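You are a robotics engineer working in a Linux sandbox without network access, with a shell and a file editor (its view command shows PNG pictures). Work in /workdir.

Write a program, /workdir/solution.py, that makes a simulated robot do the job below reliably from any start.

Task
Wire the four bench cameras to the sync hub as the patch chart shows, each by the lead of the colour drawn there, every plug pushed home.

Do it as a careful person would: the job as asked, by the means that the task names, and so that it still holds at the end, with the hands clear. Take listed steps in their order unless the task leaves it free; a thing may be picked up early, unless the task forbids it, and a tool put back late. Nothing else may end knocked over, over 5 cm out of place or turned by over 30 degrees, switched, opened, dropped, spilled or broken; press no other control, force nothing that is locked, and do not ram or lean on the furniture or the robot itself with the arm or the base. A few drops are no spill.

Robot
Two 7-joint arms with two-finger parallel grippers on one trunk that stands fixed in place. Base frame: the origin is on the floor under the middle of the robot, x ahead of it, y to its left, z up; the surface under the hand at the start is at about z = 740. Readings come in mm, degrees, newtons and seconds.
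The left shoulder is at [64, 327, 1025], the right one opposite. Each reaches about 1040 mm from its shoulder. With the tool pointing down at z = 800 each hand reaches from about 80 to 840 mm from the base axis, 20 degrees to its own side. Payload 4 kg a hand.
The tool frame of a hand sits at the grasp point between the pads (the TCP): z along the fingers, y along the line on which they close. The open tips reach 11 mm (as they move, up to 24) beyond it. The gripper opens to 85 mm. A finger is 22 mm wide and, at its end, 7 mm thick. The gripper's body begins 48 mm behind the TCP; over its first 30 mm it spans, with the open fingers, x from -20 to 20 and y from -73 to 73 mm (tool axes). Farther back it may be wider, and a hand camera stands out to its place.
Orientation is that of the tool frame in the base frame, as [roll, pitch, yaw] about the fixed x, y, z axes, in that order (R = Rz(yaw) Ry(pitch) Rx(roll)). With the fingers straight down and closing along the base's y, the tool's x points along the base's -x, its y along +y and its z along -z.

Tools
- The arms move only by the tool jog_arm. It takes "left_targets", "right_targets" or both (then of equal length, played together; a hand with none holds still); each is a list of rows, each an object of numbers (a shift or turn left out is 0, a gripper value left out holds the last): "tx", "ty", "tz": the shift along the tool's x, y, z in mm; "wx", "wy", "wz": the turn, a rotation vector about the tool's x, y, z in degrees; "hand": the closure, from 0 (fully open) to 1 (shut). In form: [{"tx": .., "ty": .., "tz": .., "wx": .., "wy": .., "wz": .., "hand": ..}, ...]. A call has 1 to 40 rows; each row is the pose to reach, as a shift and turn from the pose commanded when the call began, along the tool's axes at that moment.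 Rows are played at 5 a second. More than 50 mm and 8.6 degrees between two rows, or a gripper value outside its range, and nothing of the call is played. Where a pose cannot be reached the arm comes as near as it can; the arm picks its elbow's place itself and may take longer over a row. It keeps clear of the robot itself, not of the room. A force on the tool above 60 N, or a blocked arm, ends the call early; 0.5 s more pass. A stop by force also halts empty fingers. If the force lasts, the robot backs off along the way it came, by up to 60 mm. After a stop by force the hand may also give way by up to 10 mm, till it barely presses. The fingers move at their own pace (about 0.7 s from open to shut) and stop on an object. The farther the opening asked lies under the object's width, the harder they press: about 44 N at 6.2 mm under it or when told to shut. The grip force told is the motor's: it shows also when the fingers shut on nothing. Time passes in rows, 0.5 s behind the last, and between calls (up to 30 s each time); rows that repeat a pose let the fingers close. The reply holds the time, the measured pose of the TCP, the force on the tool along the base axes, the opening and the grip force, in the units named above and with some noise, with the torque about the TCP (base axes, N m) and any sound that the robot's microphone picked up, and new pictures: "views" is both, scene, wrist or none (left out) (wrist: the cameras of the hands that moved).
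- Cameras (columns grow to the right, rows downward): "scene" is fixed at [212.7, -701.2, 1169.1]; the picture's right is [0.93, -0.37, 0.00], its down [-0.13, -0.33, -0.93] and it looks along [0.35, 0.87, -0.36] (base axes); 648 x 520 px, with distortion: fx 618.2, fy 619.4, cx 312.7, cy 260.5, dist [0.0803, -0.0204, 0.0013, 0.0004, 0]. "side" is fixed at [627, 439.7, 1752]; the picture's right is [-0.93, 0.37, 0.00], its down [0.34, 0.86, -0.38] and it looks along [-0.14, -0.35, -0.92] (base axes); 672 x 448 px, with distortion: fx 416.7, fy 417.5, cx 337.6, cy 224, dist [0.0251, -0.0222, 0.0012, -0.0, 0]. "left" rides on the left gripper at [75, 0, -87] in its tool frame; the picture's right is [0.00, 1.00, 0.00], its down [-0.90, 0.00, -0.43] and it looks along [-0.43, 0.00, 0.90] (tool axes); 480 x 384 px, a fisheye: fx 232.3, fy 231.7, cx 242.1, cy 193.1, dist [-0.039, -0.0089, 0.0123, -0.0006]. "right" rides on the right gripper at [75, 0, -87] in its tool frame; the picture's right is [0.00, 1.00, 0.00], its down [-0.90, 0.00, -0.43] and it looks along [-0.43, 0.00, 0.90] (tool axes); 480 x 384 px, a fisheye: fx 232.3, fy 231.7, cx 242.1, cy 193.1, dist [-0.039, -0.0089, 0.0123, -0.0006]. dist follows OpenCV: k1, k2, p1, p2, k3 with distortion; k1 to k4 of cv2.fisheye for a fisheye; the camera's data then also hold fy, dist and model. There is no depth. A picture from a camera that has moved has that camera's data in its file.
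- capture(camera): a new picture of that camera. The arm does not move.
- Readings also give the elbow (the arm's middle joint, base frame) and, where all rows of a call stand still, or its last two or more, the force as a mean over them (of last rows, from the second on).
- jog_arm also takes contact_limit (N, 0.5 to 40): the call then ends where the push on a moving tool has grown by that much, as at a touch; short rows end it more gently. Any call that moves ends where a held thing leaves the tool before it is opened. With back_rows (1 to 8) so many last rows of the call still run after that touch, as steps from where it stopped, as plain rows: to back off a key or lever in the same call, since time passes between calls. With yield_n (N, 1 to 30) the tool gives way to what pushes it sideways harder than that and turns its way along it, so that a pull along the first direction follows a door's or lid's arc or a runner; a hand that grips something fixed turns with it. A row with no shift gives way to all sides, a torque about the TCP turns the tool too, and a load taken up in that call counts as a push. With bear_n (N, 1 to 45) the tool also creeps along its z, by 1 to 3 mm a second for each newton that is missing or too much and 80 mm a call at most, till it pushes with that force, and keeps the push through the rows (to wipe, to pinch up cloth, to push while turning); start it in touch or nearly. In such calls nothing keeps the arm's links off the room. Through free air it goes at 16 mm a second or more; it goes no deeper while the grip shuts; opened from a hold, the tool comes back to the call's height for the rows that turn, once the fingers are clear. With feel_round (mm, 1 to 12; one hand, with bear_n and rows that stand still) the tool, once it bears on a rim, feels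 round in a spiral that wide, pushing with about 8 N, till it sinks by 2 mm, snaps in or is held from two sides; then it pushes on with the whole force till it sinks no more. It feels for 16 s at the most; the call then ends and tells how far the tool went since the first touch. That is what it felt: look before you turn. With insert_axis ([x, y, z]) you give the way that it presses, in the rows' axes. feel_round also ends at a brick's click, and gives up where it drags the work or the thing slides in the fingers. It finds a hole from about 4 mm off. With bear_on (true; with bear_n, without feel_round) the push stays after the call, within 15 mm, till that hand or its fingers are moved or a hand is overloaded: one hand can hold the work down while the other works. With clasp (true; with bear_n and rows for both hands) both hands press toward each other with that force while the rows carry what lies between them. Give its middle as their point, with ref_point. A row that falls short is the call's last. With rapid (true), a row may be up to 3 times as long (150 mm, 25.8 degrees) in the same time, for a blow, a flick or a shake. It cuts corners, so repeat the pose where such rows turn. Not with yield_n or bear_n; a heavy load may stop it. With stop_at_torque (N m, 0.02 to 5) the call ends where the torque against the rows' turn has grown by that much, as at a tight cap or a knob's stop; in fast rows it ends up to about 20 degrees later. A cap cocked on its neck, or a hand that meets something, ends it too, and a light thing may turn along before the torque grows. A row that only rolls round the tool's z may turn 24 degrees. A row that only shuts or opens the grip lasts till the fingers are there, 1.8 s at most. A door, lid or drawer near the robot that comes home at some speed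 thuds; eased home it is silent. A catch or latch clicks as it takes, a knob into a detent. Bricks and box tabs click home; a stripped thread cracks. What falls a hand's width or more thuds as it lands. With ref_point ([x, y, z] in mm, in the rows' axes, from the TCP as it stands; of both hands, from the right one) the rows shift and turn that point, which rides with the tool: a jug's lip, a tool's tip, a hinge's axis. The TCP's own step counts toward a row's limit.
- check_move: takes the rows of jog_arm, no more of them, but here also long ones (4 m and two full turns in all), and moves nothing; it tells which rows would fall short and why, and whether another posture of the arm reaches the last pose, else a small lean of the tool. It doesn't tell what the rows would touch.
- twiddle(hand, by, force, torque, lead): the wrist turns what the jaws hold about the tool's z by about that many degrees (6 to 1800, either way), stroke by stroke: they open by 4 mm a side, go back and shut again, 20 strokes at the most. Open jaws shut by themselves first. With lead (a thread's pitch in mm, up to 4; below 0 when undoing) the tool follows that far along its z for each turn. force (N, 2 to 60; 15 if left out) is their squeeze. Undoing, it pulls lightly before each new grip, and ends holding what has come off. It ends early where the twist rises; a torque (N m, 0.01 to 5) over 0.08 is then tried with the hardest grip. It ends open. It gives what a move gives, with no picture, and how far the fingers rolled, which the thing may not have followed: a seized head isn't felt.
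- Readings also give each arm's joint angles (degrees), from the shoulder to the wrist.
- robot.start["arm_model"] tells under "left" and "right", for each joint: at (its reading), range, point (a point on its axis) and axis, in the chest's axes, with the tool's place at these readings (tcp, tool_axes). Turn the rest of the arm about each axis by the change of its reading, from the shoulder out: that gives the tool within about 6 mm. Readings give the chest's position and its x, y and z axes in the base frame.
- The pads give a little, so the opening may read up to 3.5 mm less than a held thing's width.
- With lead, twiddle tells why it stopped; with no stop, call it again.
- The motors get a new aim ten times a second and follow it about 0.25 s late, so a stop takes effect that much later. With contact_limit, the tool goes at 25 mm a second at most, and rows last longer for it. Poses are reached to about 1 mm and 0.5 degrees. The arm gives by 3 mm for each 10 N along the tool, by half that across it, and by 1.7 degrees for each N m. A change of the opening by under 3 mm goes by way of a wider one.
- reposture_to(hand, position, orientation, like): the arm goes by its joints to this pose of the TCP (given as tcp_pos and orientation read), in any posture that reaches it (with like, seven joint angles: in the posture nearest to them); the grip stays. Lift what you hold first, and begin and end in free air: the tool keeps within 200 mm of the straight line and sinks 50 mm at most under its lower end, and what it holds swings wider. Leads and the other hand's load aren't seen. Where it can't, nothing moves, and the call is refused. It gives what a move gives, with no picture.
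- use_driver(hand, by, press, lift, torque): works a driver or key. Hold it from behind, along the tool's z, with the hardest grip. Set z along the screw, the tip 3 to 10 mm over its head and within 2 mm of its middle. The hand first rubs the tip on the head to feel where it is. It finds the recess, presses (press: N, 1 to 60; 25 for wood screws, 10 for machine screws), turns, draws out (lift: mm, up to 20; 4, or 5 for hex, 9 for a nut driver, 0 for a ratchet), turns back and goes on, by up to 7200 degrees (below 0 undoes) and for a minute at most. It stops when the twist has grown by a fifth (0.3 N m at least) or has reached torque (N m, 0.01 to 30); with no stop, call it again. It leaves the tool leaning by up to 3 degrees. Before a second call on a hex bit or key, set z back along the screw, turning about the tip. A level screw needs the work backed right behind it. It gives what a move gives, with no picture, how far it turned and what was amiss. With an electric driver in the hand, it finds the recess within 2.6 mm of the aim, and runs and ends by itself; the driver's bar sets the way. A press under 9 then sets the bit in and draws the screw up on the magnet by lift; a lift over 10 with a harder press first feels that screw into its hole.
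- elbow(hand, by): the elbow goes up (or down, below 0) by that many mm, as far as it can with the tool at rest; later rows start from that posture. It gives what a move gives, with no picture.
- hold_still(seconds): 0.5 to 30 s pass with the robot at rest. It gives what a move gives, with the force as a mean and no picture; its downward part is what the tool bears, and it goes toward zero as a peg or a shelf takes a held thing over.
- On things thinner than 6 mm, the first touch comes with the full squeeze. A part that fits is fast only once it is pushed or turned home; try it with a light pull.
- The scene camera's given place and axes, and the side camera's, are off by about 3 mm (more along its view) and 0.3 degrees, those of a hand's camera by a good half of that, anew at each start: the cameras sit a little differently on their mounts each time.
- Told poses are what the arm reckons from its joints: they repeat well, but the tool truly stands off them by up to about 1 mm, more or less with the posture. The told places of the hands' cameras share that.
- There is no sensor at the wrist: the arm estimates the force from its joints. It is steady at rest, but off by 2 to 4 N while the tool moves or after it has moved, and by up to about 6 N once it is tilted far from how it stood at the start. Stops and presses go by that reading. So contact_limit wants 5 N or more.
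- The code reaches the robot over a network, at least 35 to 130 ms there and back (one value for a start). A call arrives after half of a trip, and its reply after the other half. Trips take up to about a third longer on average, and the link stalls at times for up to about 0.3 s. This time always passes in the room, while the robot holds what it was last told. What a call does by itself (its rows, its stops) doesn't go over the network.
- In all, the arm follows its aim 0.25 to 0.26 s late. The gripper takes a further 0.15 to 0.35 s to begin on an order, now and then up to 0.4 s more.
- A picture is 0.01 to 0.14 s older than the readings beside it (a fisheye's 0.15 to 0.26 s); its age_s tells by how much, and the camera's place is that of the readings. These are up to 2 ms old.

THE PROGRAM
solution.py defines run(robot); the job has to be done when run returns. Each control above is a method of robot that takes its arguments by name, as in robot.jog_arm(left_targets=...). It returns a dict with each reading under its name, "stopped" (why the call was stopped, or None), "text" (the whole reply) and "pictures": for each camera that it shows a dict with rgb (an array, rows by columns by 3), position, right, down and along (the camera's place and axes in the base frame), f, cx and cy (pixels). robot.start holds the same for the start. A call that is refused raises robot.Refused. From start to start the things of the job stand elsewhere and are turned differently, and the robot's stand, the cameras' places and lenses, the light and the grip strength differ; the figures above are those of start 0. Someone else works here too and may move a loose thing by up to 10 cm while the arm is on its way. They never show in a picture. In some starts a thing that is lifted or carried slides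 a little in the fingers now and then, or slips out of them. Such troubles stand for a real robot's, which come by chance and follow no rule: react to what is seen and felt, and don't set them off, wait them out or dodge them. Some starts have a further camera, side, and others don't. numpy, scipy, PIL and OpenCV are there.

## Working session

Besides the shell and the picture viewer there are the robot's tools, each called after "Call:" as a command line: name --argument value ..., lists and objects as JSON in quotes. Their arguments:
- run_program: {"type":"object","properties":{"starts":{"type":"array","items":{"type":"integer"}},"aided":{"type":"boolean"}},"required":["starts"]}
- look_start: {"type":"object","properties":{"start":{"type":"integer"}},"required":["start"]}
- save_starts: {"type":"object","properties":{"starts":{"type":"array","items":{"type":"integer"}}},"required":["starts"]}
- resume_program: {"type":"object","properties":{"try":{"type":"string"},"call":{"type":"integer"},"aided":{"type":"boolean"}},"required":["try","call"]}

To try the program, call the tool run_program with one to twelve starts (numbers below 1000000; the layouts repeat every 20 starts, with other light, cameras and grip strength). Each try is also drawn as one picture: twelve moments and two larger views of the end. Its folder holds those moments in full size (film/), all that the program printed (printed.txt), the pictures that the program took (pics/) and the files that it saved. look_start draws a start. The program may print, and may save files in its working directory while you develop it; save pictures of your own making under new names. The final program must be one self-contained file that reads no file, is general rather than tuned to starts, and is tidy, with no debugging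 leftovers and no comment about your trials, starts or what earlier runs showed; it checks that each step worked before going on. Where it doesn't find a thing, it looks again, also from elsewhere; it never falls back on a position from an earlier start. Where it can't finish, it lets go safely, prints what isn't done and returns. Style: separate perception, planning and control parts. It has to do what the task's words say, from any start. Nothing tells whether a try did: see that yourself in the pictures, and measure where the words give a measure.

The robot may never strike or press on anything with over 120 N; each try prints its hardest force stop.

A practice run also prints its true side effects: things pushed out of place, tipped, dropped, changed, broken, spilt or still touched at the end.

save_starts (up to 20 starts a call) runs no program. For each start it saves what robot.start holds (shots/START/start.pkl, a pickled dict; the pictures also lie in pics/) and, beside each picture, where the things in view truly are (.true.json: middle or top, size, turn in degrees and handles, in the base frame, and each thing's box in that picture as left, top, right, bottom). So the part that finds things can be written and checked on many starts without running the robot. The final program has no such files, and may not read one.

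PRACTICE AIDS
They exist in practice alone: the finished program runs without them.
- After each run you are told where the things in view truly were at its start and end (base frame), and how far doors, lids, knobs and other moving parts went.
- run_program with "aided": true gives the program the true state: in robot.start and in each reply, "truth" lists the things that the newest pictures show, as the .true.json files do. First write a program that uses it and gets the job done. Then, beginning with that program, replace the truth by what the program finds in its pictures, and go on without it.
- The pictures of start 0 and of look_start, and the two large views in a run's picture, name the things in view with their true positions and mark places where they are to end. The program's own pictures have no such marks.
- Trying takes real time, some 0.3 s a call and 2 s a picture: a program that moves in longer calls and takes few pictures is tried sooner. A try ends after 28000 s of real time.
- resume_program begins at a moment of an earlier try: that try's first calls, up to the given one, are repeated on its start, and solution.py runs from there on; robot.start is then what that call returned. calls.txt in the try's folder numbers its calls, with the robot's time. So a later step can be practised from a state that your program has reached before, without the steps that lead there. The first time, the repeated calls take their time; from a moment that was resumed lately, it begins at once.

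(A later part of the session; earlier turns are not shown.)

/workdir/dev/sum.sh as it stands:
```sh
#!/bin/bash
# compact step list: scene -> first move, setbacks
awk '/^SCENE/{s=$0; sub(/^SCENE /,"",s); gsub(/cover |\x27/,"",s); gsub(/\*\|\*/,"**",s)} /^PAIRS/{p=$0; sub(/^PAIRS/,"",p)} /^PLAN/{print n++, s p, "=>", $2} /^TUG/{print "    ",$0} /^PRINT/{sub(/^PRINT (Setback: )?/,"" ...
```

Call:
run_program --starts '[141,146,149,158,143,155,159,140,142,147,148,150]'

```text
start 141: the program ran to its end; ended at 478 s after 287 calls; force stops 0; side effects: none; picture: runs/026_start141/film.png
truly, at the start (base frame, mm): yellow patch lead middle [377.0, 61.0, 744.0]; yellow plug middle [476.0, 146.0, 746.0], turned -67.0 degrees; yellow plug middle [505.0, 73.0, 747.0], turned -70.0 degrees; red patch lead middle [374.0, -117.0, 744.0]; red plug middle [505.0, -123.0, 746.0], turned -110.0 degrees; red plug middle [474.0, -197.0, 746.0], turned -112.0 degrees; green patch lead middle [377.0, 412.0, 743.0]; green plug middle [500.0, 453.0, 746.0], turned -90.0 degrees; green plug middle [500.0, 373.0, 746.0], turned -90.0 degrees; blue patch lead middle [378.0, -4.0, 745.0]; blue plug middle [513.0, 15.0, 746.0], turned -99.0 degrees; blue plug middle [486.0, -68.0, 747.0], turned -102.0 degrees
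truly, at the end (base frame, mm): yellow patch lead middle [455.0, 211.0, 763.0]; yellow plug middle [547.0, 390.0, 782.0], turned -89.0 degrees; yellow plug middle [546.0, 96.0, 782.0], turned -90.0 degrees; red patch lead middle [432.0, 150.0, 757.0]; red plug middle [546.0, 269.0, 782.0], turned -90.0 degrees; red plug middle [547.0, 29.0, 782.0], turned -90.0 degrees; green patch lead middle [431.0, 13.0, 759.0]; green plug middle [547.0, 131.0, 782.0], turned -90.0 degrees; green plug middle [546.0, -110.0, 782.0], turned -90.0 degrees; blue patch lead middle [451.0, -56.0, 760.0]; blue plug middle [547.0, 63.0, 782.0], turned -90.0 degrees; blue plug middle [546.0, -230.0, 782.0], turned -90.0 degrees
All four cameras are wired as the chart shows.

start 146: the program ran to its end; ended at 478 s after 291 calls; force stops 0; side effects: none; picture: runs/026_start146/film.png
truly, at the start (base frame, mm): yellow patch lead middle [384.0, 15.0, 743.0]; yellow plug middle [478.0, 104.0, 746.0], turned -65.0 degrees; yellow plug middle [512.0, 31.0, 746.0], turned -65.0 degrees; red patch lead middle [303.0, -239.0, 744.0]; red plug middle [426.0, -243.0, 747.0], turned -114.0 degrees; red plug middle [405.0, -338.0, 746.0], turned -118.0 degrees; green patch lead middle [311.0, 288.0, 743.0]; green plug middle [429.0, 341.0, 746.0], turned -84.0 degrees; green plug middle [438.0, 261.0, 746.0], turned -84.0 degrees; blue patch lead middle [304.0, -117.0, 744.0]; blue plug middle [401.0, -25.0, 747.0], turned -62.0 degrees; blue plug middle [428.0, -100.0, 746.0], turned -64.0 degrees; patch chart middle [775.0, 73.0, 918.0], turned -90.0 degrees
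truly, at the end (base frame, mm): yellow patch lead middle [439.0, 142.0, 757.0]; yellow plug middle [547.0, 290.0, 782.0], turned -90.0 degrees; yellow plug middle [547.0, -3.0, 782.0], turned -90.0 degrees; red patch lead middle [431.0, 47.0, 758.0]; red plug middle [547.0, 170.0, 782.0], turned -90.0 degrees; red plug middle [546.0, -71.0, 782.0], turned -90.0 degrees; green patch lead middle [431.0, -87.0, 759.0]; green plug middle [547.0, 31.0, 782.0], turned -90.0 degrees; green plug middle [546.0, -210.0, 782.0], turned -90.0 degrees; blue patch lead middle [440.0, -183.0, 757.0]; blue plug middle [547.0, -37.0, 782.0], turned -90.0 degrees; blue plug middle [546.0, -330.0, 782.0], turned -90.0 degrees; patch chart middle [775.0, 73.0, 918.0], turned -90.0 degrees
All four cameras are wired as the chart shows.

start 149: the program ran to its end; ended at 768 s after 480 calls; force stops 0; side effects: none; picture: runs/026_start149/film.png
truly, at the start (base frame, mm): yellow patch lead middle [460.0, 105.0, 743.0]; yellow plug middle [589.0, 110.0, 746.0], turned -106.0 degrees; yellow plug middle [567.0, 33.0, 746.0], turned -106.0 degrees; red patch lead middle [486.0, -136.0, 744.0]; red plug middle [613.0, -155.0, 746.0], turned -115.0 degrees; red plug middle [580.0, -227.0, 746.0], turned -116.0 degrees; green patch lead middle [537.0, 317.0, 743.0]; green plug middle [655.0, 371.0, 746.0], turned -83.0 degrees; green plug middle [664.0, 292.0, 746.0], turned -83.0 degrees; blue patch lead middle [486.0, -96.0, 744.0]; blue plug middle [602.0, -31.0, 746.0], turned -79.0 degrees; blue plug middle [613.0, -112.0, 747.0], turned -78.0 degrees
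truly, at the end (base frame, mm): yellow patch lead middle [586.0, 188.0, 759.0]; yellow plug middle [697.0, 339.0, 782.0], turned -90.0 degrees; yellow plug middle [694.0, 46.0, 781.0], turned -88.0 degrees; red patch lead middle [534.0, 95.0, 751.0]; red plug middle [696.0, 219.0, 782.0], turned -87.0 degrees; red plug middle [559.0, -95.0, 746.0], turned -149.0 degrees; green patch lead middle [575.0, -30.0, 764.0]; green plug middle [697.0, 80.0, 782.0], turned -90.0 degrees; green plug middle [693.0, -158.0, 783.0], turned -97.0 degrees; blue patch lead middle [586.0, -125.0, 760.0]; blue plug middle [693.0, 10.0, 782.0], turned -83.0 degrees; blue plug middle [695.0, -279.0, 782.0], turned -94.0 degrees; patch chart middle [941.0, -26.0, 918.0], turned -92.0 degrees
Setback: the yellow cable isn't where it was.
Setback: the yellow cable isn't where it was.
Setback: the yellow cable isn't where it was.
Setback: the yellow cable isn't where it was.
Giving up: too many moves have failed.
Not done: the red lead to port 5.

start 158: the program ran to its end; ended at 489 s after 317 calls; force stops 0; side effects: none; picture: runs/026_start158/film.png
truly, at the start (base frame, mm): yellow patch lead middle [470.0, 37.0, 743.0]; yellow plug middle [552.0, 139.0, 746.0], turned -56.0 degrees; yellow plug middle [595.0, 72.0, 747.0], turned -60.0 degrees; red patch lead middle [475.0, -255.0, 743.0]; red plug middle [592.0, -201.0, 746.0], turned -83.0 degrees; red plug middle [602.0, -281.0, 746.0], turned -83.0 degrees; green patch lead middle [531.0, 227.0, 743.0]; green plug middle [649.0, 280.0, 746.0], turned -84.0 degrees; green plug middle [658.0, 200.0, 746.0], turned -84.0 degrees; blue patch lead middle [502.0, -5.0, 744.0]; blue plug middle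 [631.0, 4.0, 746.0], turned -104.0 degrees; blue plug middle [611.0, -74.0, 746.0], turned -104.0 degrees
truly, at the end (base frame, mm): yellow patch lead middle [590.0, 192.0, 757.0]; yellow plug middle [697.0, 340.0, 782.0], turned -90.0 degrees; yellow plug middle [696.0, 47.0, 782.0], turned -90.0 degrees; red patch lead middle [581.0, 96.0, 758.0]; red plug middle [697.0, 219.0, 782.0], turned -90.0 degrees; red plug middle [697.0, -21.0, 782.0], turned -90.0 degrees; green patch lead middle [582.0, -55.0, 758.0]; green plug middle [696.0, 80.0, 782.0], turned -87.0 degrees; green plug middle [696.0, -160.0, 782.0], turned -90.0 degrees; blue patch lead middle [588.0, -127.0, 760.0]; blue plug middle [697.0, 12.0, 782.0], turned -90.0 degrees; blue plug middle [696.0, -280.0, 782.0], turned -90.0 degrees
Setback: the yellow plug slipped out of the fingers.
All four cameras are wired as the chart shows.

start 143: the program ran to its end; ended at 425 s after 270 calls; force stops 0; side effects: none; picture: runs/026_start143/film.png
truly, at the start (base frame, mm): yellow patch lead middle [355.0, -39.0, 744.0]; yellow plug middle [455.0, 44.0, 746.0], turned -68.0 degrees; yellow plug middle [484.0, -32.0, 746.0], turned -69.0 degrees; red patch lead middle [313.0, -324.0, 743.0]; red plug middle [425.0, -259.0, 746.0], turned -78.0 degrees; red plug middle [441.0, -337.0, 746.0], turned -78.0 degrees; green patch lead middle [375.0, 374.0, 743.0]; green plug middle [499.0, 337.0, 746.0], turned -124.0 degrees; green plug middle [454.0, 271.0, 746.0], turned -124.0 degrees; blue patch lead middle [374.0, -176.0, 743.0]; blue plug middle [483.0, -108.0, 746.0], turned -77.0 degrees; blue plug middle [503.0, -185.0, 746.0], turned -76.0 degrees;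 patch chart middle [829.0, 27.0, 918.0], turned -96.0 degrees
truly, at the end (base frame, mm): yellow patch lead middle [440.0, 143.0, 756.0]; yellow plug middle [547.0, 290.0, 781.0], turned -90.0 degrees; yellow plug middle [546.0, -3.0, 782.0], turned -90.0 degrees; red patch lead middle [431.0, 47.0, 758.0]; red plug middle [547.0, 170.0, 782.0], turned -90.0 degrees; red plug middle [546.0, -71.0, 782.0], turned -90.0 degrees; green patch lead middle [430.0, -87.0, 758.0]; green plug middle [546.0, 31.0, 782.0], turned -90.0 degrees; green plug middle [546.0, -210.0, 782.0], turned -90.0 degrees; blue patch lead middle [440.0, -183.0, 756.0]; blue plug middle [546.0, -37.0, 782.0], turned -90.0 degrees; blue plug middle [546.0, -330.0, 782.0], turned -90.0 degrees
All four cameras are wired as the chart shows.

start 155: the program ran to its end; ended at 403 s after 259 calls; force stops 0; side effects: none; picture: runs/026_start155/film.png
truly, at the start (base frame, mm): yellow patch lead middle [358.0, 100.0, 743.0]; yellow plug middle [468.0, 168.0, 746.0], turned -77.0 degrees; yellow plug middle [487.0, 90.0, 746.0], turned -77.0 degrees; red patch lead middle [380.0, -323.0, 743.0]; red plug middle [484.0, -246.0, 746.0], turned -71.0 degrees; red plug middle [510.0, -322.0, 746.0], turned -71.0 degrees; green patch lead middle [302.0, 311.0, 743.0]; green plug middle [430.0, 329.0, 746.0], turned -100.0 degrees; green plug middle [416.0, 250.0, 746.0], turned -100.0 degrees; blue patch lead middle [368.0, -73.0, 743.0]; blue plug middle [495.0, -94.0, 746.0], turned -117.0 degrees; blue plug middle [459.0, -165.0, 746.0], turned -117.0 degrees
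truly, at the end (base frame, mm): yellow patch lead middle [440.0, 143.0, 757.0]; yellow plug middle [547.0, 290.0, 782.0], turned -90.0 degrees; yellow plug middle [547.0, -3.0, 782.0], turned -90.0 degrees; red patch lead middle [431.0, 49.0, 757.0]; red plug middle [547.0, 170.0, 782.0], turned -90.0 degrees; red plug middle [546.0, -71.0, 782.0], turned -90.0 degrees; green patch lead middle [431.0, -87.0, 759.0]; green plug middle [547.0, 31.0, 782.0], turned -90.0 degrees; green plug middle [546.0, -210.0, 782.0], turned -90.0 degrees; blue patch lead middle [440.0, -184.0, 757.0]; blue plug middle [546.0, -38.0, 782.0], turned -90.0 degrees; blue plug middle [546.0, -330.0, 782.0], turned -90.0 degrees
All four cameras are wired as the chart shows.

start 159: the program ran to its end; ended at 480 s after 324 calls; force stops 0; side effects: none; picture: runs/026_start159/film.png
truly, at the start (base frame, mm): yellow patch lead middle [481.0, 126.0, 743.0]; yellow plug middle [610.0, 133.0, 746.0], turned -105.0 degrees; yellow plug middle [590.0, 56.0, 746.0], turned -105.0 degrees; red patch lead middle [472.0, -286.0, 743.0]; red plug middle [611.0, -274.0, 746.0], turned -126.0 degrees; red plug middle [565.0, -339.0, 746.0], turned -126.0 degrees; green patch lead middle [466.0, 291.0, 743.0]; green plug middle [593.0, 318.0, 746.0], turned -96.0 degrees; green plug middle [584.0, 238.0, 746.0], turned -96.0 degrees; blue patch lead middle [426.0, -163.0, 743.0]; blue plug middle [551.0, -131.0, 746.0], turned -93.0 degrees; blue plug middle [546.0, -210.0, 746.0], turned -93.0 degrees
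truly, at the end (base frame, mm): yellow patch lead middle [540.0, 92.0, 757.0]; yellow plug middle [647.0, 240.0, 782.0], turned -90.0 degrees; yellow plug middle [646.0, -53.0, 782.0], turned -90.0 degrees; red patch lead middle [535.0, -25.0, 759.0]; red plug middle [646.0, 120.0, 782.0], turned -90.0 degrees; red plug middle [646.0, -121.0, 782.0], turned -91.0 degrees; green patch lead middle [530.0, -137.0, 759.0]; green plug middle [646.0, -19.0, 782.0], turned -90.0 degrees; green plug middle [646.0, -260.0, 782.0], turned -90.0 degrees; blue patch lead middle [540.0, -233.0, 756.0]; blue plug middle [646.0, -88.0, 782.0], turned -90.0 degrees; blue plug middle [646.0, -380.0, 782.0], turned -90.0 degrees
Setback: the green plug doesn't show between the fingers.
All four cameras are wired as the chart shows.

start 140: the program ran to its end; ended at 382 s after 247 calls; force stops 0; side effects: none; picture: runs/026_start140/film.png
truly, at the start (base frame, mm): yellow patch lead middle [402.0, 71.0, 744.0]; yellow plug middle [516.0, 150.0, 746.0], turned -67.0 degrees; yellow plug middle [506.0, 99.0, 747.0], turned -55.0 degrees; red patch lead middle [470.0, -242.0, 743.0]; red plug middle [560.0, -149.0, 746.0], turned -62.0 degrees; red plug middle [598.0, -219.0, 746.0], turned -62.0 degrees; green patch lead middle [475.0, 428.0, 743.0]; green plug middle [604.0, 422.0, 746.0], turned -111.0 degrees; green plug middle [576.0, 347.0, 746.0], turned -111.0 degrees; blue patch lead middle [493.0, -32.0, 743.0]; blue plug middle [610.0, 23.0, 746.0], turned -79.0 degrees; blue plug middle [620.0, -56.0, 746.0], turned -83.0 degrees
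truly, at the end (base frame, mm): yellow patch lead middle [540.0, 243.0, 756.0]; yellow plug middle [647.0, 390.0, 782.0], turned -90.0 degrees; yellow plug middle [647.0, 97.0, 782.0], turned -90.0 degrees; red patch lead middle [531.0, 150.0, 758.0]; red plug middle [647.0, 270.0, 782.0], turned -90.0 degrees; red plug middle [646.0, 29.0, 782.0], turned -90.0 degrees; green patch lead middle [532.0, 2.0, 757.0]; green plug middle [647.0, 130.0, 782.0], turned -90.0 degrees; green plug middle [646.0, -110.0, 782.0], turned -90.0 degrees; blue patch lead middle [538.0, -80.0, 760.0]; blue plug middle [647.0, 62.0, 782.0], turned -90.0 degrees; blue plug middle [646.0, -230.0, 782.0], turned -90.0 degrees
All four cameras are wired as the chart shows.

start 142: the program ran to its end; ended at 378 s after 240 calls; force stops 0; side effects: none; picture: runs/026_start142/film.png
truly, at the start (base frame, mm): yellow patch lead middle [430.0, 35.0, 743.0]; yellow plug middle [528.0, 103.0, 746.0], turned -62.0 degrees; yellow plug middle [566.0, 32.0, 746.0], turned -62.0 degrees; red patch lead middle [319.0, -311.0, 741.0]; red plug middle [427.0, -240.0, 746.0], turned -75.0 degrees; red plug middle [448.0, -317.0, 746.0], turned -75.0 degrees; green patch lead middle [343.0, 305.0, 742.0]; green plug middle [473.0, 310.0, 746.0], turned -106.0 degrees; green plug middle [451.0, 233.0, 746.0], turned -106.0 degrees; blue patch lead middle [364.0, -89.0, 743.0]; blue plug middle [488.0, -52.0, 746.0], turned -91.0 degrees; blue plug middle [486.0, -132.0, 746.0], turned -91.0 degrees; patch chart middle [863.0, -102.0, 918.0], turned -93.0 degrees
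truly, at the end (base frame, mm): yellow patch lead middle [490.0, 151.0, 757.0]; yellow plug middle [597.0, 290.0, 782.0], turned -90.0 degrees; yellow plug middle [596.0, -3.0, 782.0], turned -91.0 degrees; red patch lead middle [481.0, 50.0, 758.0]; red plug middle [597.0, 170.0, 782.0], turned -90.0 degrees; red plug middle [596.0, -71.0, 782.0], turned -90.0 degrees; green patch lead middle [482.0, -100.0, 758.0]; green plug middle [597.0, 30.0, 782.0], turned -90.0 degrees; green plug middle [596.0, -210.0, 782.0], turned -90.0 degrees; blue patch lead middle [488.0, -180.0, 760.0]; blue plug middle [596.0, -38.0, 782.0], turned -90.0 degrees; blue plug middle [596.0, -330.0, 782.0], turned -90.0 degrees
All four cameras are wired as the chart shows.

start 147: the program ran to its end; ended at 408 s after 258 calls; force stops 0; side effects: none; picture: runs/026_start147/film.png
truly, at the start (base frame, mm): yellow patch lead middle [316.0, 32.0, 743.0]; yellow plug middle [433.0, 86.0, 746.0], turned -83.0 degrees; yellow plug middle [443.0, 6.0, 746.0], turned -83.0 degrees; red patch lead middle [360.0, -404.0, 743.0]; red plug middle [462.0, -324.0, 746.0], turned -70.0 degrees; red plug middle [490.0, -399.0, 746.0], turned -70.0 degrees; green patch lead middle [366.0, 182.0, 743.0]; green plug middle [489.0, 222.0, 746.0], turned -90.0 degrees; green plug middle [489.0, 142.0, 746.0], turned -90.0 degrees; blue patch lead middle [365.0, -187.0, 743.0]; blue plug middle [478.0, -125.0, 746.0], turned -79.0 degrees; blue plug middle [493.0, -204.0, 746.0], turned -79.0 degrees; patch chart middle [783.0, -93.0, 918.0], turned -90.0 degrees
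truly, at the end (base frame, mm): yellow patch lead middle [439.0, 143.0, 757.0]; yellow plug middle [547.0, 290.0, 782.0], turned -90.0 degrees; yellow plug middle [546.0, -3.0, 782.0], turned -90.0 degrees; red patch lead middle [431.0, 47.0, 758.0]; red plug middle [546.0, 170.0, 782.0], turned -90.0 degrees; red plug middle [546.0, -71.0, 782.0], turned -90.0 degrees; green patch lead middle [431.0, -87.0, 758.0]; green plug middle [547.0, 31.0, 782.0], turned -90.0 degrees; green plug middle [547.0, -210.0, 782.0], turned -90.0 degrees; blue patch lead middle [440.0, -183.0, 757.0]; blue plug middle [546.0, -37.0, 782.0], turned -90.0 degrees; blue plug middle [546.0, -330.0, 782.0], turned -90.0 degrees; patch chart middle [783.0, -93.0, 918.0], turned -90.0 degrees
All four cameras are wired as the chart shows.

start 148: the program ran to its end; ended at 411 s after 262 calls; force stops 0; side effects: none; picture: runs/026_start148/film.png
truly, at the start (base frame, mm): yellow patch lead middle [428.0, 35.0, 743.0]; yellow plug middle [553.0, 67.0, 746.0], turned -94.0 degrees; yellow plug middle [548.0, -13.0, 746.0], turned -94.0 degrees; red patch lead middle [462.0, -436.0, 743.0]; red plug middle [542.0, -335.0, 746.0], turned -57.0 degrees; red plug middle [587.0, -402.0, 746.0], turned -57.0 degrees; green patch lead middle [364.0, 312.0, 743.0]; green plug middle [487.0, 272.0, 746.0], turned -126.0 degrees; green plug middle [440.0, 207.0, 746.0], turned -126.0 degrees; blue patch lead middle [430.0, -138.0, 743.0]; blue plug middle [534.0, -61.0, 746.0], turned -71.0 degrees; blue plug middle [560.0, -137.0, 746.0], turned -71.0 degrees
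truly, at the end (base frame, mm): yellow patch lead middle [489.0, 143.0, 756.0]; yellow plug middle [597.0, 290.0, 782.0], turned -90.0 degrees; yellow plug middle [597.0, -3.0, 782.0], turned -90.0 degrees; red patch lead middle [481.0, 49.0, 758.0]; red plug middle [597.0, 170.0, 782.0], turned -90.0 degrees; red plug middle [596.0, -71.0, 782.0], turned -90.0 degrees; green patch lead middle [481.0, -98.0, 757.0]; green plug middle [596.0, 30.0, 782.0], turned -90.0 degrees; green plug middle [596.0, -210.0, 782.0], turned -90.0 degrees; blue patch lead middle [488.0, -180.0, 760.0]; blue plug middle [596.0, -38.0, 782.0], turned -90.0 degrees; blue plug middle [596.0, -330.0, 782.0], turned -90.0 degrees
Setback: the left hand was stopped: stopped in row 8 (left hand): the held thing left the tool; the commanded pose is now the measured one.
All four cameras are wired as the chart shows.

start 150: the program ran to its end; ended at 409 s after 267 calls; force stops 0; side effects: none; picture: runs/026_start150/film.png
truly, at the start (base frame, mm): yellow patch lead middle [480.0, 181.0, 743.0]; yellow plug middle [605.0, 213.0, 746.0], turned -93.0 degrees; yellow plug middle [601.0, 133.0, 746.0], turned -94.0 degrees; red patch lead middle [439.0, -289.0, 743.0]; red plug middle [559.0, -240.0, 746.0], turned -86.0 degrees; red plug middle [565.0, -320.0, 746.0], turned -86.0 degrees; green patch lead middle [377.0, 322.0, 741.0]; green plug middle [504.0, 347.0, 746.0], turned -97.0 degrees; green plug middle [495.0, 268.0, 746.0], turned -97.0 degrees; blue patch lead middle [404.0, 45.0, 743.0]; blue plug middle [527.0, 17.0, 746.0], turned -121.0 degrees; blue plug middle [495.0, -51.0, 746.0], turned -120.0 degrees
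truly, at the end (base frame, mm): yellow patch lead middle [540.0, 193.0, 756.0]; yellow plug middle [647.0, 339.0, 782.0], turned -90.0 degrees; yellow plug middle [647.0, 47.0, 782.0], turned -90.0 degrees; red patch lead middle [531.0, 100.0, 759.0]; red plug middle [646.0, 219.0, 783.0], turned -89.0 degrees; red plug middle [646.0, -21.0, 782.0], turned -90.0 degrees; green patch lead middle [536.0, -65.0, 759.0]; green plug middle [646.0, 81.0, 782.0], turned -90.0 degrees; green plug middle [646.0, -161.0, 782.0], turned -87.0 degrees; blue patch lead middle [539.0, -123.0, 758.0]; blue plug middle [646.0, 12.0, 782.0], turned -90.0 degrees; blue plug middle [646.0, -280.0, 781.0], turned -91.0 degrees; patch chart middle [900.0, 111.0, 918.0], turned -92.0 degrees
All four cameras are wired as the chart shows.
```

```bash
cd /workdir; dev/sum.sh 026_start149; cat dev/sc.py
```

```text
0 y:-108,76,-17|-130,-1,-20 r:-80,-191,-23|-114,-263,-26 g:-43,344,8|-33,263,6 b:-91,-59,14|-79,-140,11 [] rb2b => bRr>(-190,-192,-30)
1 y:-108,77,-17|-130,-1,-20 r:-80,-191,-23|-132,-259,-24 g:-43,344,8|-33,263,6 b:-93,-61,8|-184,-194,-27 [] rb1r => bLl>(-150,-64,-15)
2 y:-109,77,-17|-130,-1,-20 r:-80,-191,-23|-132,-259,-24 g:-43,344,8|-34,264,6 b:-150,-64,-16|-183,-195,-26 [] rb1r => yRl>3
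3 y:-76,96,18|* r:-80,-191,-22|-132,-259,-24 g:-43,344,8|-34,264,6 b:-145,-64,-9|-183,-195,-26 [bL<y0.0] rb1r => rLr>(-150,32,30)
4 y:-80,98,11|* r:-150,31,32|-132,-260,-35 g:-43,344,8|-33,264,6 b:-145,-64,-9|-183,-195,-26 [bL<y0.1] yr1r rb0r => rRr>5
5 y:-80,98,11|* r:-149,37,33|* g:-43,344,8|-33,264,6 b:-145,-64,-9|-183,-195,-26 [bL<y0.2] yr1r rb0r => rLl>B
6 y:-80,98,11|* r:** g:-43,344,8|-34,264,6 b:-142,-55,-4|-183,-195,-26 [bL<y0.7] yr0r rb0r => yLl>(-190,256,45)
7 y:-195,271,98|* r:** g:-43,344,8|-33,264,6 b:-145,-64,-9|-183,-195,-26 [bL<y0.2] yr1y yg1y => yLl>(-110,64,45)
8 y:-34,135,26|* r:** g:-43,344,8|-34,264,6 b:-149,-74,-10|-183,-195,-26 [bL<y0.1] yr0y => bRr>D
9 y:-33,135,24|* r:** g:-43,344,8|-34,263,6 b:-156,-70,67|* [bL<y0.0] yr0y => bLl>4
10 y:-33,136,24|* r:** g:-43,344,8|-34,264,6 b:** [] yr0y rb1b => gRl>(-110,0,-45)
11 y:-33,135,25|* r:** g:-45,343,42|-106,-1,-48 b:** [] yr0y yg0g rg1g rb1b => gLl>2
12 y:-33,135,24|* r:** g:*|-107,6,-14 b:** [] yr0y yg1g rg0g rb1b => gRr>C
13 y:-18,58,20|* r:** g:** b:** [] yr0y yg1g rg1g rb1b gb1g => yLl>A
     TUG yellow ('left', (-114, 56, -8), (-216, 136, -8))
14 y:-21,70,23|* r:** g:** b:** [] yr0y yg1g rg1g rb1b gb1g => yLl>A
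     TUG yellow ('right', (-172, 0, -70), (-194, -128, -70))
15 y:-15,37,5|* r:** g:** b:** [yL<g1.0] yr0y yg0g rg1g rb1b gb1g => yLl>A
     TUG yellow ('right', (-126, -77, -14), (-252, -45, -14))
16 y:-14,37,3|* r:** g:** b:** [yL<g1.0] yr0y yg0g rg1g rb1b gb1g => yLl>A
     TUG yellow ('right', (-159, -51, -41), (-245, -81, -41))
17 y:-12,38,4|* r:** g:** b:** [yL<g1.0] yr0y yg0g rg1g rb1b gb1g => yLl>A
     TUG yellow ('right', (-97, -69, 45), (-223, -35, 45))
     pop
18 y:-14,37,4|* r:*|-8,-24,8 g:** b:** [yL<g1.0] yr0y yg0g rg1g rb1b gb1g => yLl>A
     TUG yellow ('right', (-91, -40, -106), (-178, -15, -106))
     ! the yellow cable isn't where it was.
19 y:-13,36,3|* r:*|-7,-24,8 g:** b:** [yL<g1.0] yr0y yg0g rg1g rb1b gb1g => yLl>A
     TUG yellow ('right', (-91, -40, -109), (-176, -11, -109))
     ! the yellow cable isn't where it was.
20 y:-13,37,3|* r:*|-7,-24,8 g:** b:** [yL<g1.0] yr0y yg0g rg1g rb1b gb1g => yLl>A
     TUG yellow ('right', (-136, -77, -27), (-252, -17, -27))
     ! the yellow cable isn't where it was.
21 y:-48,23,-154|* r:*|-8,-25,9 g:** b:** [yL<g1.0] yr0y yg0g rg1g rb1b gb1g => rRl>5
     TUG yellow ('left', (-106, 37, -4), (-165, 41, -4))
22 y:-24,42,20|* r:*|-8,-25,10 g:** b:** [yL<g0.7] yr0y yg0g rg1g rb1b gb1g => yLl>A
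     TUG yellow ('right', (-121, -74, 16), (-208, -52, 16))
23 y:-50,41,178|* r:*|-8,-70,-6 g:** b:** [yL<g0.4] yr0y yg0g rg1g rb1b gb1g => yLl(5,0)>A
     TUG yellow ('left', (-93, -25, 60), (-223, -25, 60))
     ! the yellow cable isn't where it was.
24 y:-49,41,178|* r:*|-8,-70,-5 g:** b:** [yL<g0.7] yr0y yg0g rg1g rb1b gb1g => yLl(5,0)>A
     TUG yellow ('left', (-200, 30, 61), (-243, -49, 61))
25 y:-79,9,-11|* r:*|-8,-70,-8 g:** b:** [yL<g1.0] yr0y yg0g rg1g rb1b gb1g => yLl>A
     TUG yellow ('left', (-138, 11, 10), (-153, 99, 10))
26 y:-88,71,19|* r:*|-6,-74,-50 g:** b:** [] yr0y yg1g rg1g rb1b gb1g => yLl>A
     TUG red None
     pop
27 y:** r:*|-8,-56,-26 g:-98,146,72|* b:** [] yr1y yg1g rg1g rb1b gb1g => gLl>2
     TUG red None
28 y:** r:*|-8,-56,-26 g:** b:** [] yr1y yg1g rg1g rb1b gb1g => rRl>5
     TUG red ('right', (-141, -19, -21), (-211, -75, -21))
     pop
29 y:** r:*|-139,-136,-57 g:-84,-1,22|* b:** [rR<b0.4, gL<b1.0] yr1y rg1g rb1b gb1g => gLl>2
     ! Giving up: too many moves have failed.
     ! Not done: the red lead to port 5.
from lib import *
run=sys.argv[1]; cal=pickle.load(open(f'../runs/{run}/cal.pkl','rb')); hub=cal['left'][1]['hub'][0]
a,b=(int(sys.argv[2]),int(sys.argv[3])) if len(sys.argv)>2 else (0,99)
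L=open(f'/workdir/runs/{run}/log.txt').read().split('\n');looks=[];S=[]
for l in L:
    if l.startswith('   look'): looks.append(int(l.split()[1]))
    if l.startswith('TUG') and not looks and S: S[-1][1]='TUG '+l.split()[1]
    elif l.startswith(('PLAN','TUG')): S.append([list(looks),' '.join(l.split()[(l[0]=='P'):2])]);looks=[]
    if l.startswith('PRINT Setback') and S: S[-1][1]+=' !'
S.append([looks,'end'])
ims=[]
for k,(ns,txt) in list(enumerate(S))[a:b]:
    V=[lv(run,n) for n in ns[-10:]]; V=[v for v in V if v.pose.p[2]>1100 and v.pose.R[2,2]<-.85][-2:]
    if not V: continue
    im=mosaic(V,hub,2.1);cv2.putText(im,f'{k} v{V[0].n} {txt}',(3,188),0,.5,(200,0,200),2);ims.append(im)
save('a',ims,4)
```

View /workdir/runs/026_start149/film.png

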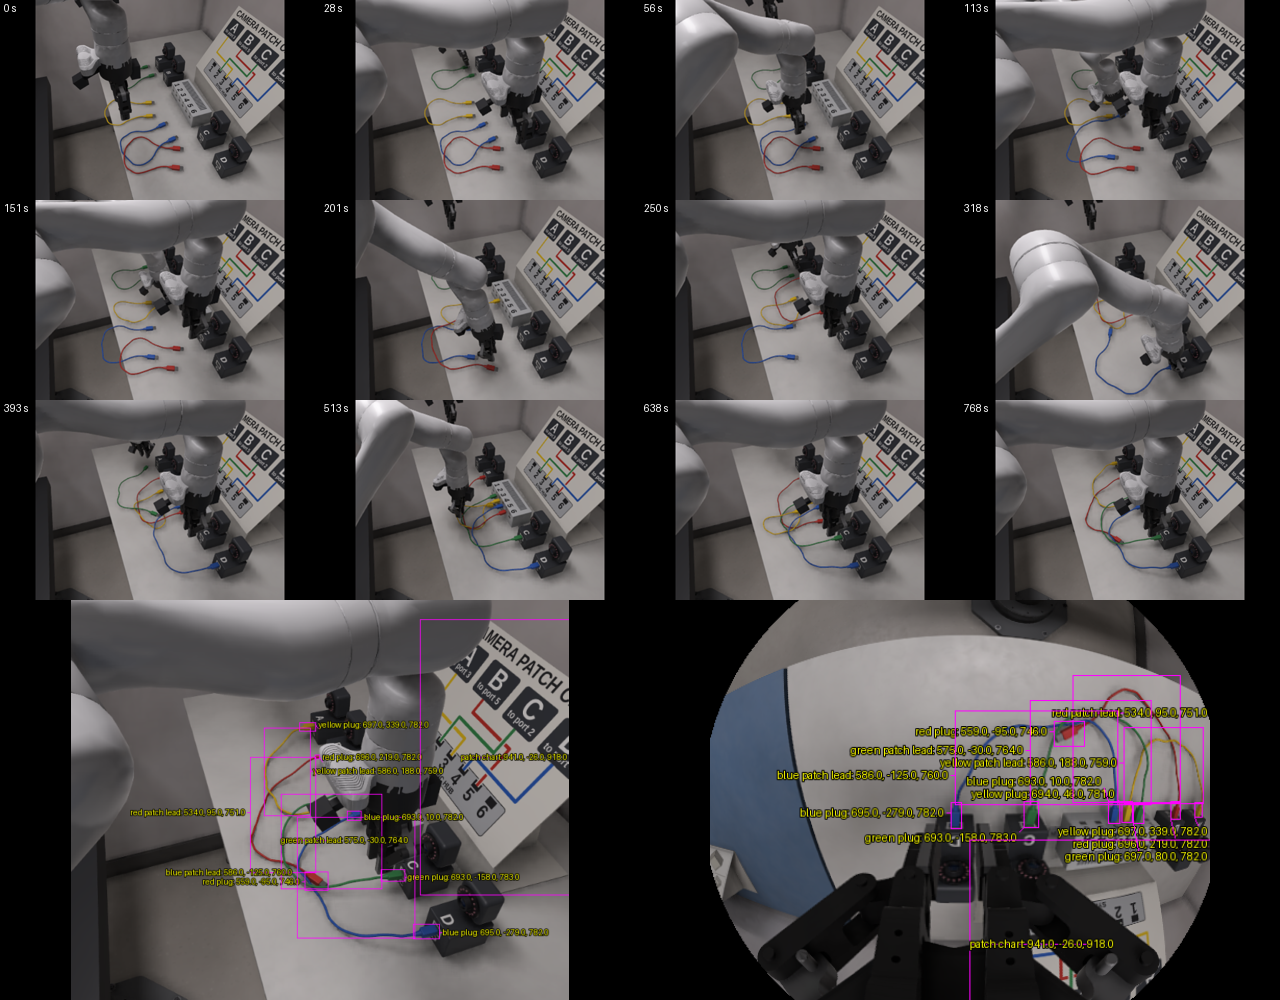

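```bash
cd /workdir/dev; python3 sc.py 026_start149 2 18
```

```text
(no output)
```

View /workdir/view/a.png

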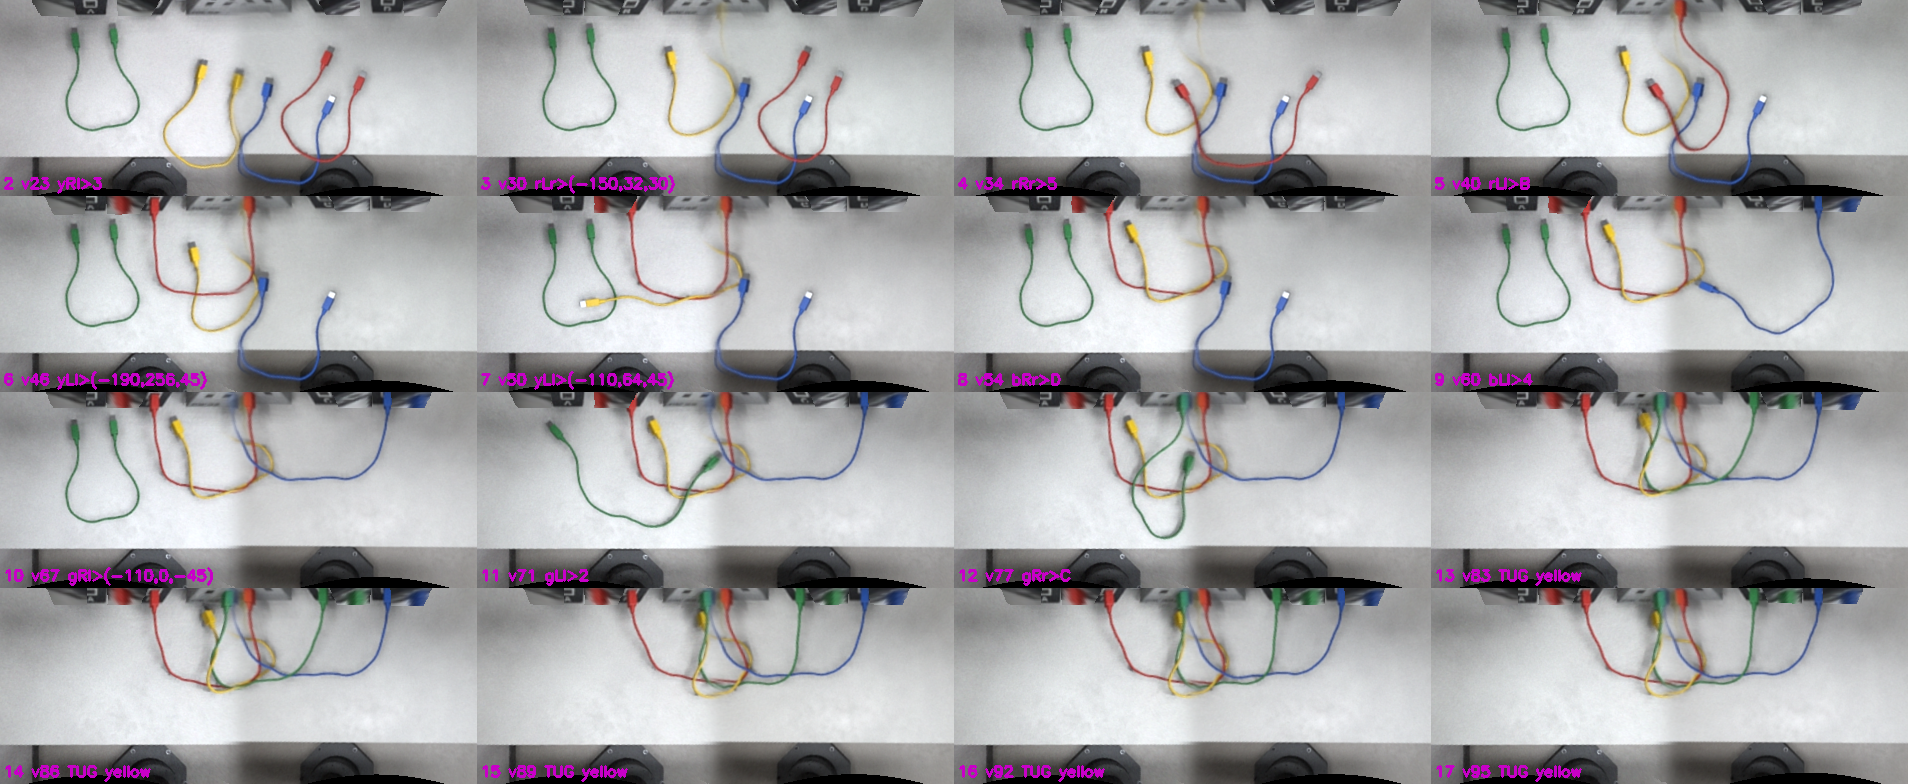

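```bash
cd /workdir; grep '^PLAN' runs/026_start149/log.txt | head -14; for r in runs/0{1[5-9],2[0-4]}_start*; do s=${r##*start}; if [ $((s%20)) -eq 9 ]; then echo $r; dev/sum.sh ${r#runs/} | awk '/=>/{printf "%s ", $NF} /pop|TUG/{printf "[%s] ", $1}'; echo; fi; done; cat dev/rp.py dev/t36.py
```

```text
PLAN bRr>(-190,-192,-30) bLl>4 yRl>3 rLr>(-190,96,45) rRr>5 rLl>B bRr>D gRl>(-230,0,-45) gLl>2 gRr>C yLl>A 30.0
PLAN bLl>(-150,-64,-15) yRl>3 bLl>4 rLr>(-190,96,45) rRr>5 rLl>B bRr>D gRl>(-230,0,-45) gLl>2 gRr>C yLl>A 27.3
PLAN yRl>3 bLl>4 rLr>(-190,96,45) rRr>5 rLl>B bRr>D gRl>(-230,0,-45) gLl>2 gRr>C yLl>A 23.5
PLAN rLr>(-150,32,30) rRr>5 rLl>B bLl>4 bRr>D gRl>(-110,32,-45) gLl>(-190,160,30) gRr>C gLl>2 yLl>A 23.7
PLAN rRr>5 rLl>B bLl>4 yLl>(-230,128,45) bRr>D gRl>(-230,0,-45) gLl>2 gRr>C yLl>A 22.0
PLAN rLl>B bLl>4 bRr>D gRl>(-110,32,-45) gLl>(-70,256,0) gRl>(-70,-128,-45) gLl>2 gRr>C yLl>A 19.4
PLAN yLl>(-190,256,45) bLl>4 bRr>D gRl>(-190,-32,-45) gLl>2 gRr>C yLl>A 19.6
PLAN yLl>(-110,64,45) bRr>D bLl>4 gRl>(-230,0,-45) gLl>2 gRr>C yLl>A 21.7
PLAN bRr>D bLl>4 gRl>(-110,0,-45) gLl>2 gRr>C yLl>A 12.9
PLAN bLl>4 gRl>(-110,0,-45) gLl>2 gRr>C yLl>A 10.5
PLAN gRl>(-110,0,-45) gLl>2 gRr>C yLl>A 8.6
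PLAN gLl>2 gRr>C yLl>A 5.4
PLAN gRr>C yLl>A 3.3
PLAN yLl>A 1.6
runs/016_start69
bRr>(-190,-192,-30) bLl>4 yRl>3 yRr>3 rLr>(-110,0,15) rRr>5 rLl>B rLl(5,0)>B rLl>B [TUG] rLl>B bRr>D gRl>(-110,0,-45) gLl>2 gRr>C yLl>A 
runs/019_start89
bRr>(-150,-192,-30) bRr(5,0)>(-190,-192,-30) bLl>4 yRl>3 yRr>3 yRl(5,0)>3 [TUG] rLr>(-230,64,45) rRr>5 bRr(5,0)>D yRl(5,0)>3 rLl>B gRl>(-190,0,-45) gLl>2 gRr>C yLl>A yLl(5,0)>A 
runs/020_start109

runs/024_start129
bRr>(-190,-192,-30) bLl>4 yRl>3 yRr>3 yRl(5,0)>3 [TUG] rLr>(-230,64,45) rRr>5 rLl>B bRr>D gRl>(-110,0,-45) gLl>2 gRr>C yRl(5,0)>3 yLl>A [pop] yLl(5,0)>A rLl>B rRl>5 
# replay the planner on logged scenes: rp.py RUN k1 k2 ...
from fake import *
import sol_mod
def events(run):
    S=[];looks=[];up=[]
    for l in open(f'/workdir/runs/{run}/log.txt'):
        if l.startswith('   look'): looks.append(int(l.split()[1]))
        if l.startswith('UPPER'): w=l.split(); up.append((w[2],w[3],re.findall(r"'(.)'",l)))
        if l.startswith('PLAN'): S.append(dict(looks=looks,up=up,plan=l[5:].strip(),lifted=False));looks=[];up=[]
        if S and l.startswith('   advance') and 'None' not in l: S[-1]['lifted']=True
    return S
run=sys.argv[1]; ks=[int(a) for a in sys.argv[2:]]; job=fake_job(run); job.station.look=lambda *a:None
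for k,v in os.environ.items():
    if k.startswith('P_'): setattr(Planner,k[2:],eval(v))
for k,s in enumerate(events(run)[:max(ks)+1]):
    V=[lv(run,n) for n in s['looks'][-12:]]; job.views=[v for v in V if v.pose.p[2]>1100 and v.pose.R[2,2]<-.85][-2:]
    job.finds={c:job._find(c) for c in job.sockets}
    cols=[c for c in job.sockets if job.finds[c].whole]; leads=[job._lead(c) for c in cols]
    sol_mod.upper_leads=lambda v,c,b:next(([[x[0] for x in c].index(u) for u in U] for a,b_,U in s['up'] if (a,b_)==c),[])
    pairs={(i,j):job._pair(leads[i],leads[j]) for i,j in itertools.combinations(range(len(leads)),2)}
    if k in ks:
        courses=np.array([spread_over(job.finds[c].cells,COURSE_POINTS) for c in cols]); P=job.planner
        mv=P.plan(leads,courses,job._cover(leads),pairs)
        print(k,'old',re.sub(r'\([-0-9.]*,[-0-9]*\)>','>',s['plan']))
        print(k,'new',' '.join(f"{m.colour[0]}{'LR'[m.end]}{m.side[0]}>{m.socket or m.spot}".replace(' ','') for m in mv),round(P.best.cost,1))
    job.lifted=None
    if s['lifted']:
        job.lifted=([c for c in job.sockets if c[0]==s['plan'][0]][0],'LR'.index(s['plan'][1])); job.planner.times_moved[job.lifted]+=1
from fake import *
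from t34 import steps
from multiprocessing import Pool
def scene(run,k):
    job=fake_job(run); s=steps(run)[k]
    V=[lv(run,n) for n in s['looks'][-12:]]; job.views=[v for v in V if v.pose.p[2]>1100 and v.pose.R[2,2]<-.85][-2:]
    job.finds={c:job._find(c) for c in job.sockets}
    leads=[job._lead(c) for c in job.sockets]; courses=np.array([spread_over(job.finds[c].cells,COURSE_POINTS) for c in job.sockets])
    up={}
    for l in open(f'../runs/{run}/log.txt'):
        if l.startswith('SCENE'): break
        if l.startswith('UPPER'): w=l.split(); up[w[2][0]+w[3][0]]=re.findall(r"'(.)'",l)
    pairs={}
    for i,j in itertools.combinations(range(4),2):
        key=leads[i].colour[0]+leads[j].colour[0]; places=leads[i].places+leads[j].places; ys=tuple(p[1] for p in places)
        pairs[i,j]=Pair.seen(ys,(False,)*4,[key.index(c) for c in up[key]]) if key in up else Pair.seen(ys,(False,)*4,[places.index(min(places))//2])._replace(upper=None)
    return [(p.p,p.R) for p in [job.station.hub]],[(l.colour,l.sockets,l.places,l.seated) for l in leads],courses,job._cover(leads),{k:(p.ys,p.seated,p.tangle,p.upper) for k,p in pairs.items()}
RUNS={}
for r in sorted(glob.glob('../runs/01[469]_start*')+['../runs/020_start110','../runs/020_start111']): RUNS[int(r.split('start')[1])%20]=os.path.basename(r)
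def one(s):
    run=RUNS[s]; f=f'/tmp/scene_{run}.pkl'
    if not os.path.exists(f): pickle.dump(scene(run,0),open(f,'wb'))
    _,leads,courses,cover,pairs=pickle.load(open(f,'rb'))
    for k,v in os.environ.items():
        if k.startswith('P_'): setattr(Planner,k[2:],eval(v))
    P=fake_job(run).planner; t=time.time(); mv=P.plan([Lead(*l) for l in leads],courses,cover,{k:Pair(*p) for k,p in pairs.items()})
    return s,time.time()-t,P.best.cost,' '.join(f"{m.colour[0]}{'LR'[m.end]}>{m.socket or m.spot[:2]}".replace(' ','') for m in mv),sum(bool(m.socket) for m in mv)
if __name__=='__main__':
    with Pool(2) as p: R=p.map(one,[int(a) for a in sys.argv[1:]] or sorted(RUNS),1)
    if os.environ.get('V'):
        for r in R: print(r[0],f'{r[2]:.1f}',r[3])
    print(' '.join(f'{r[0]}:{r[2]:.1f}'+'!'*(r[4]<8) for r in R),'| mean',np.mean([r[2] for r in R]).round(2),'time',np.mean([r[1] for r in R]).round(1))
```

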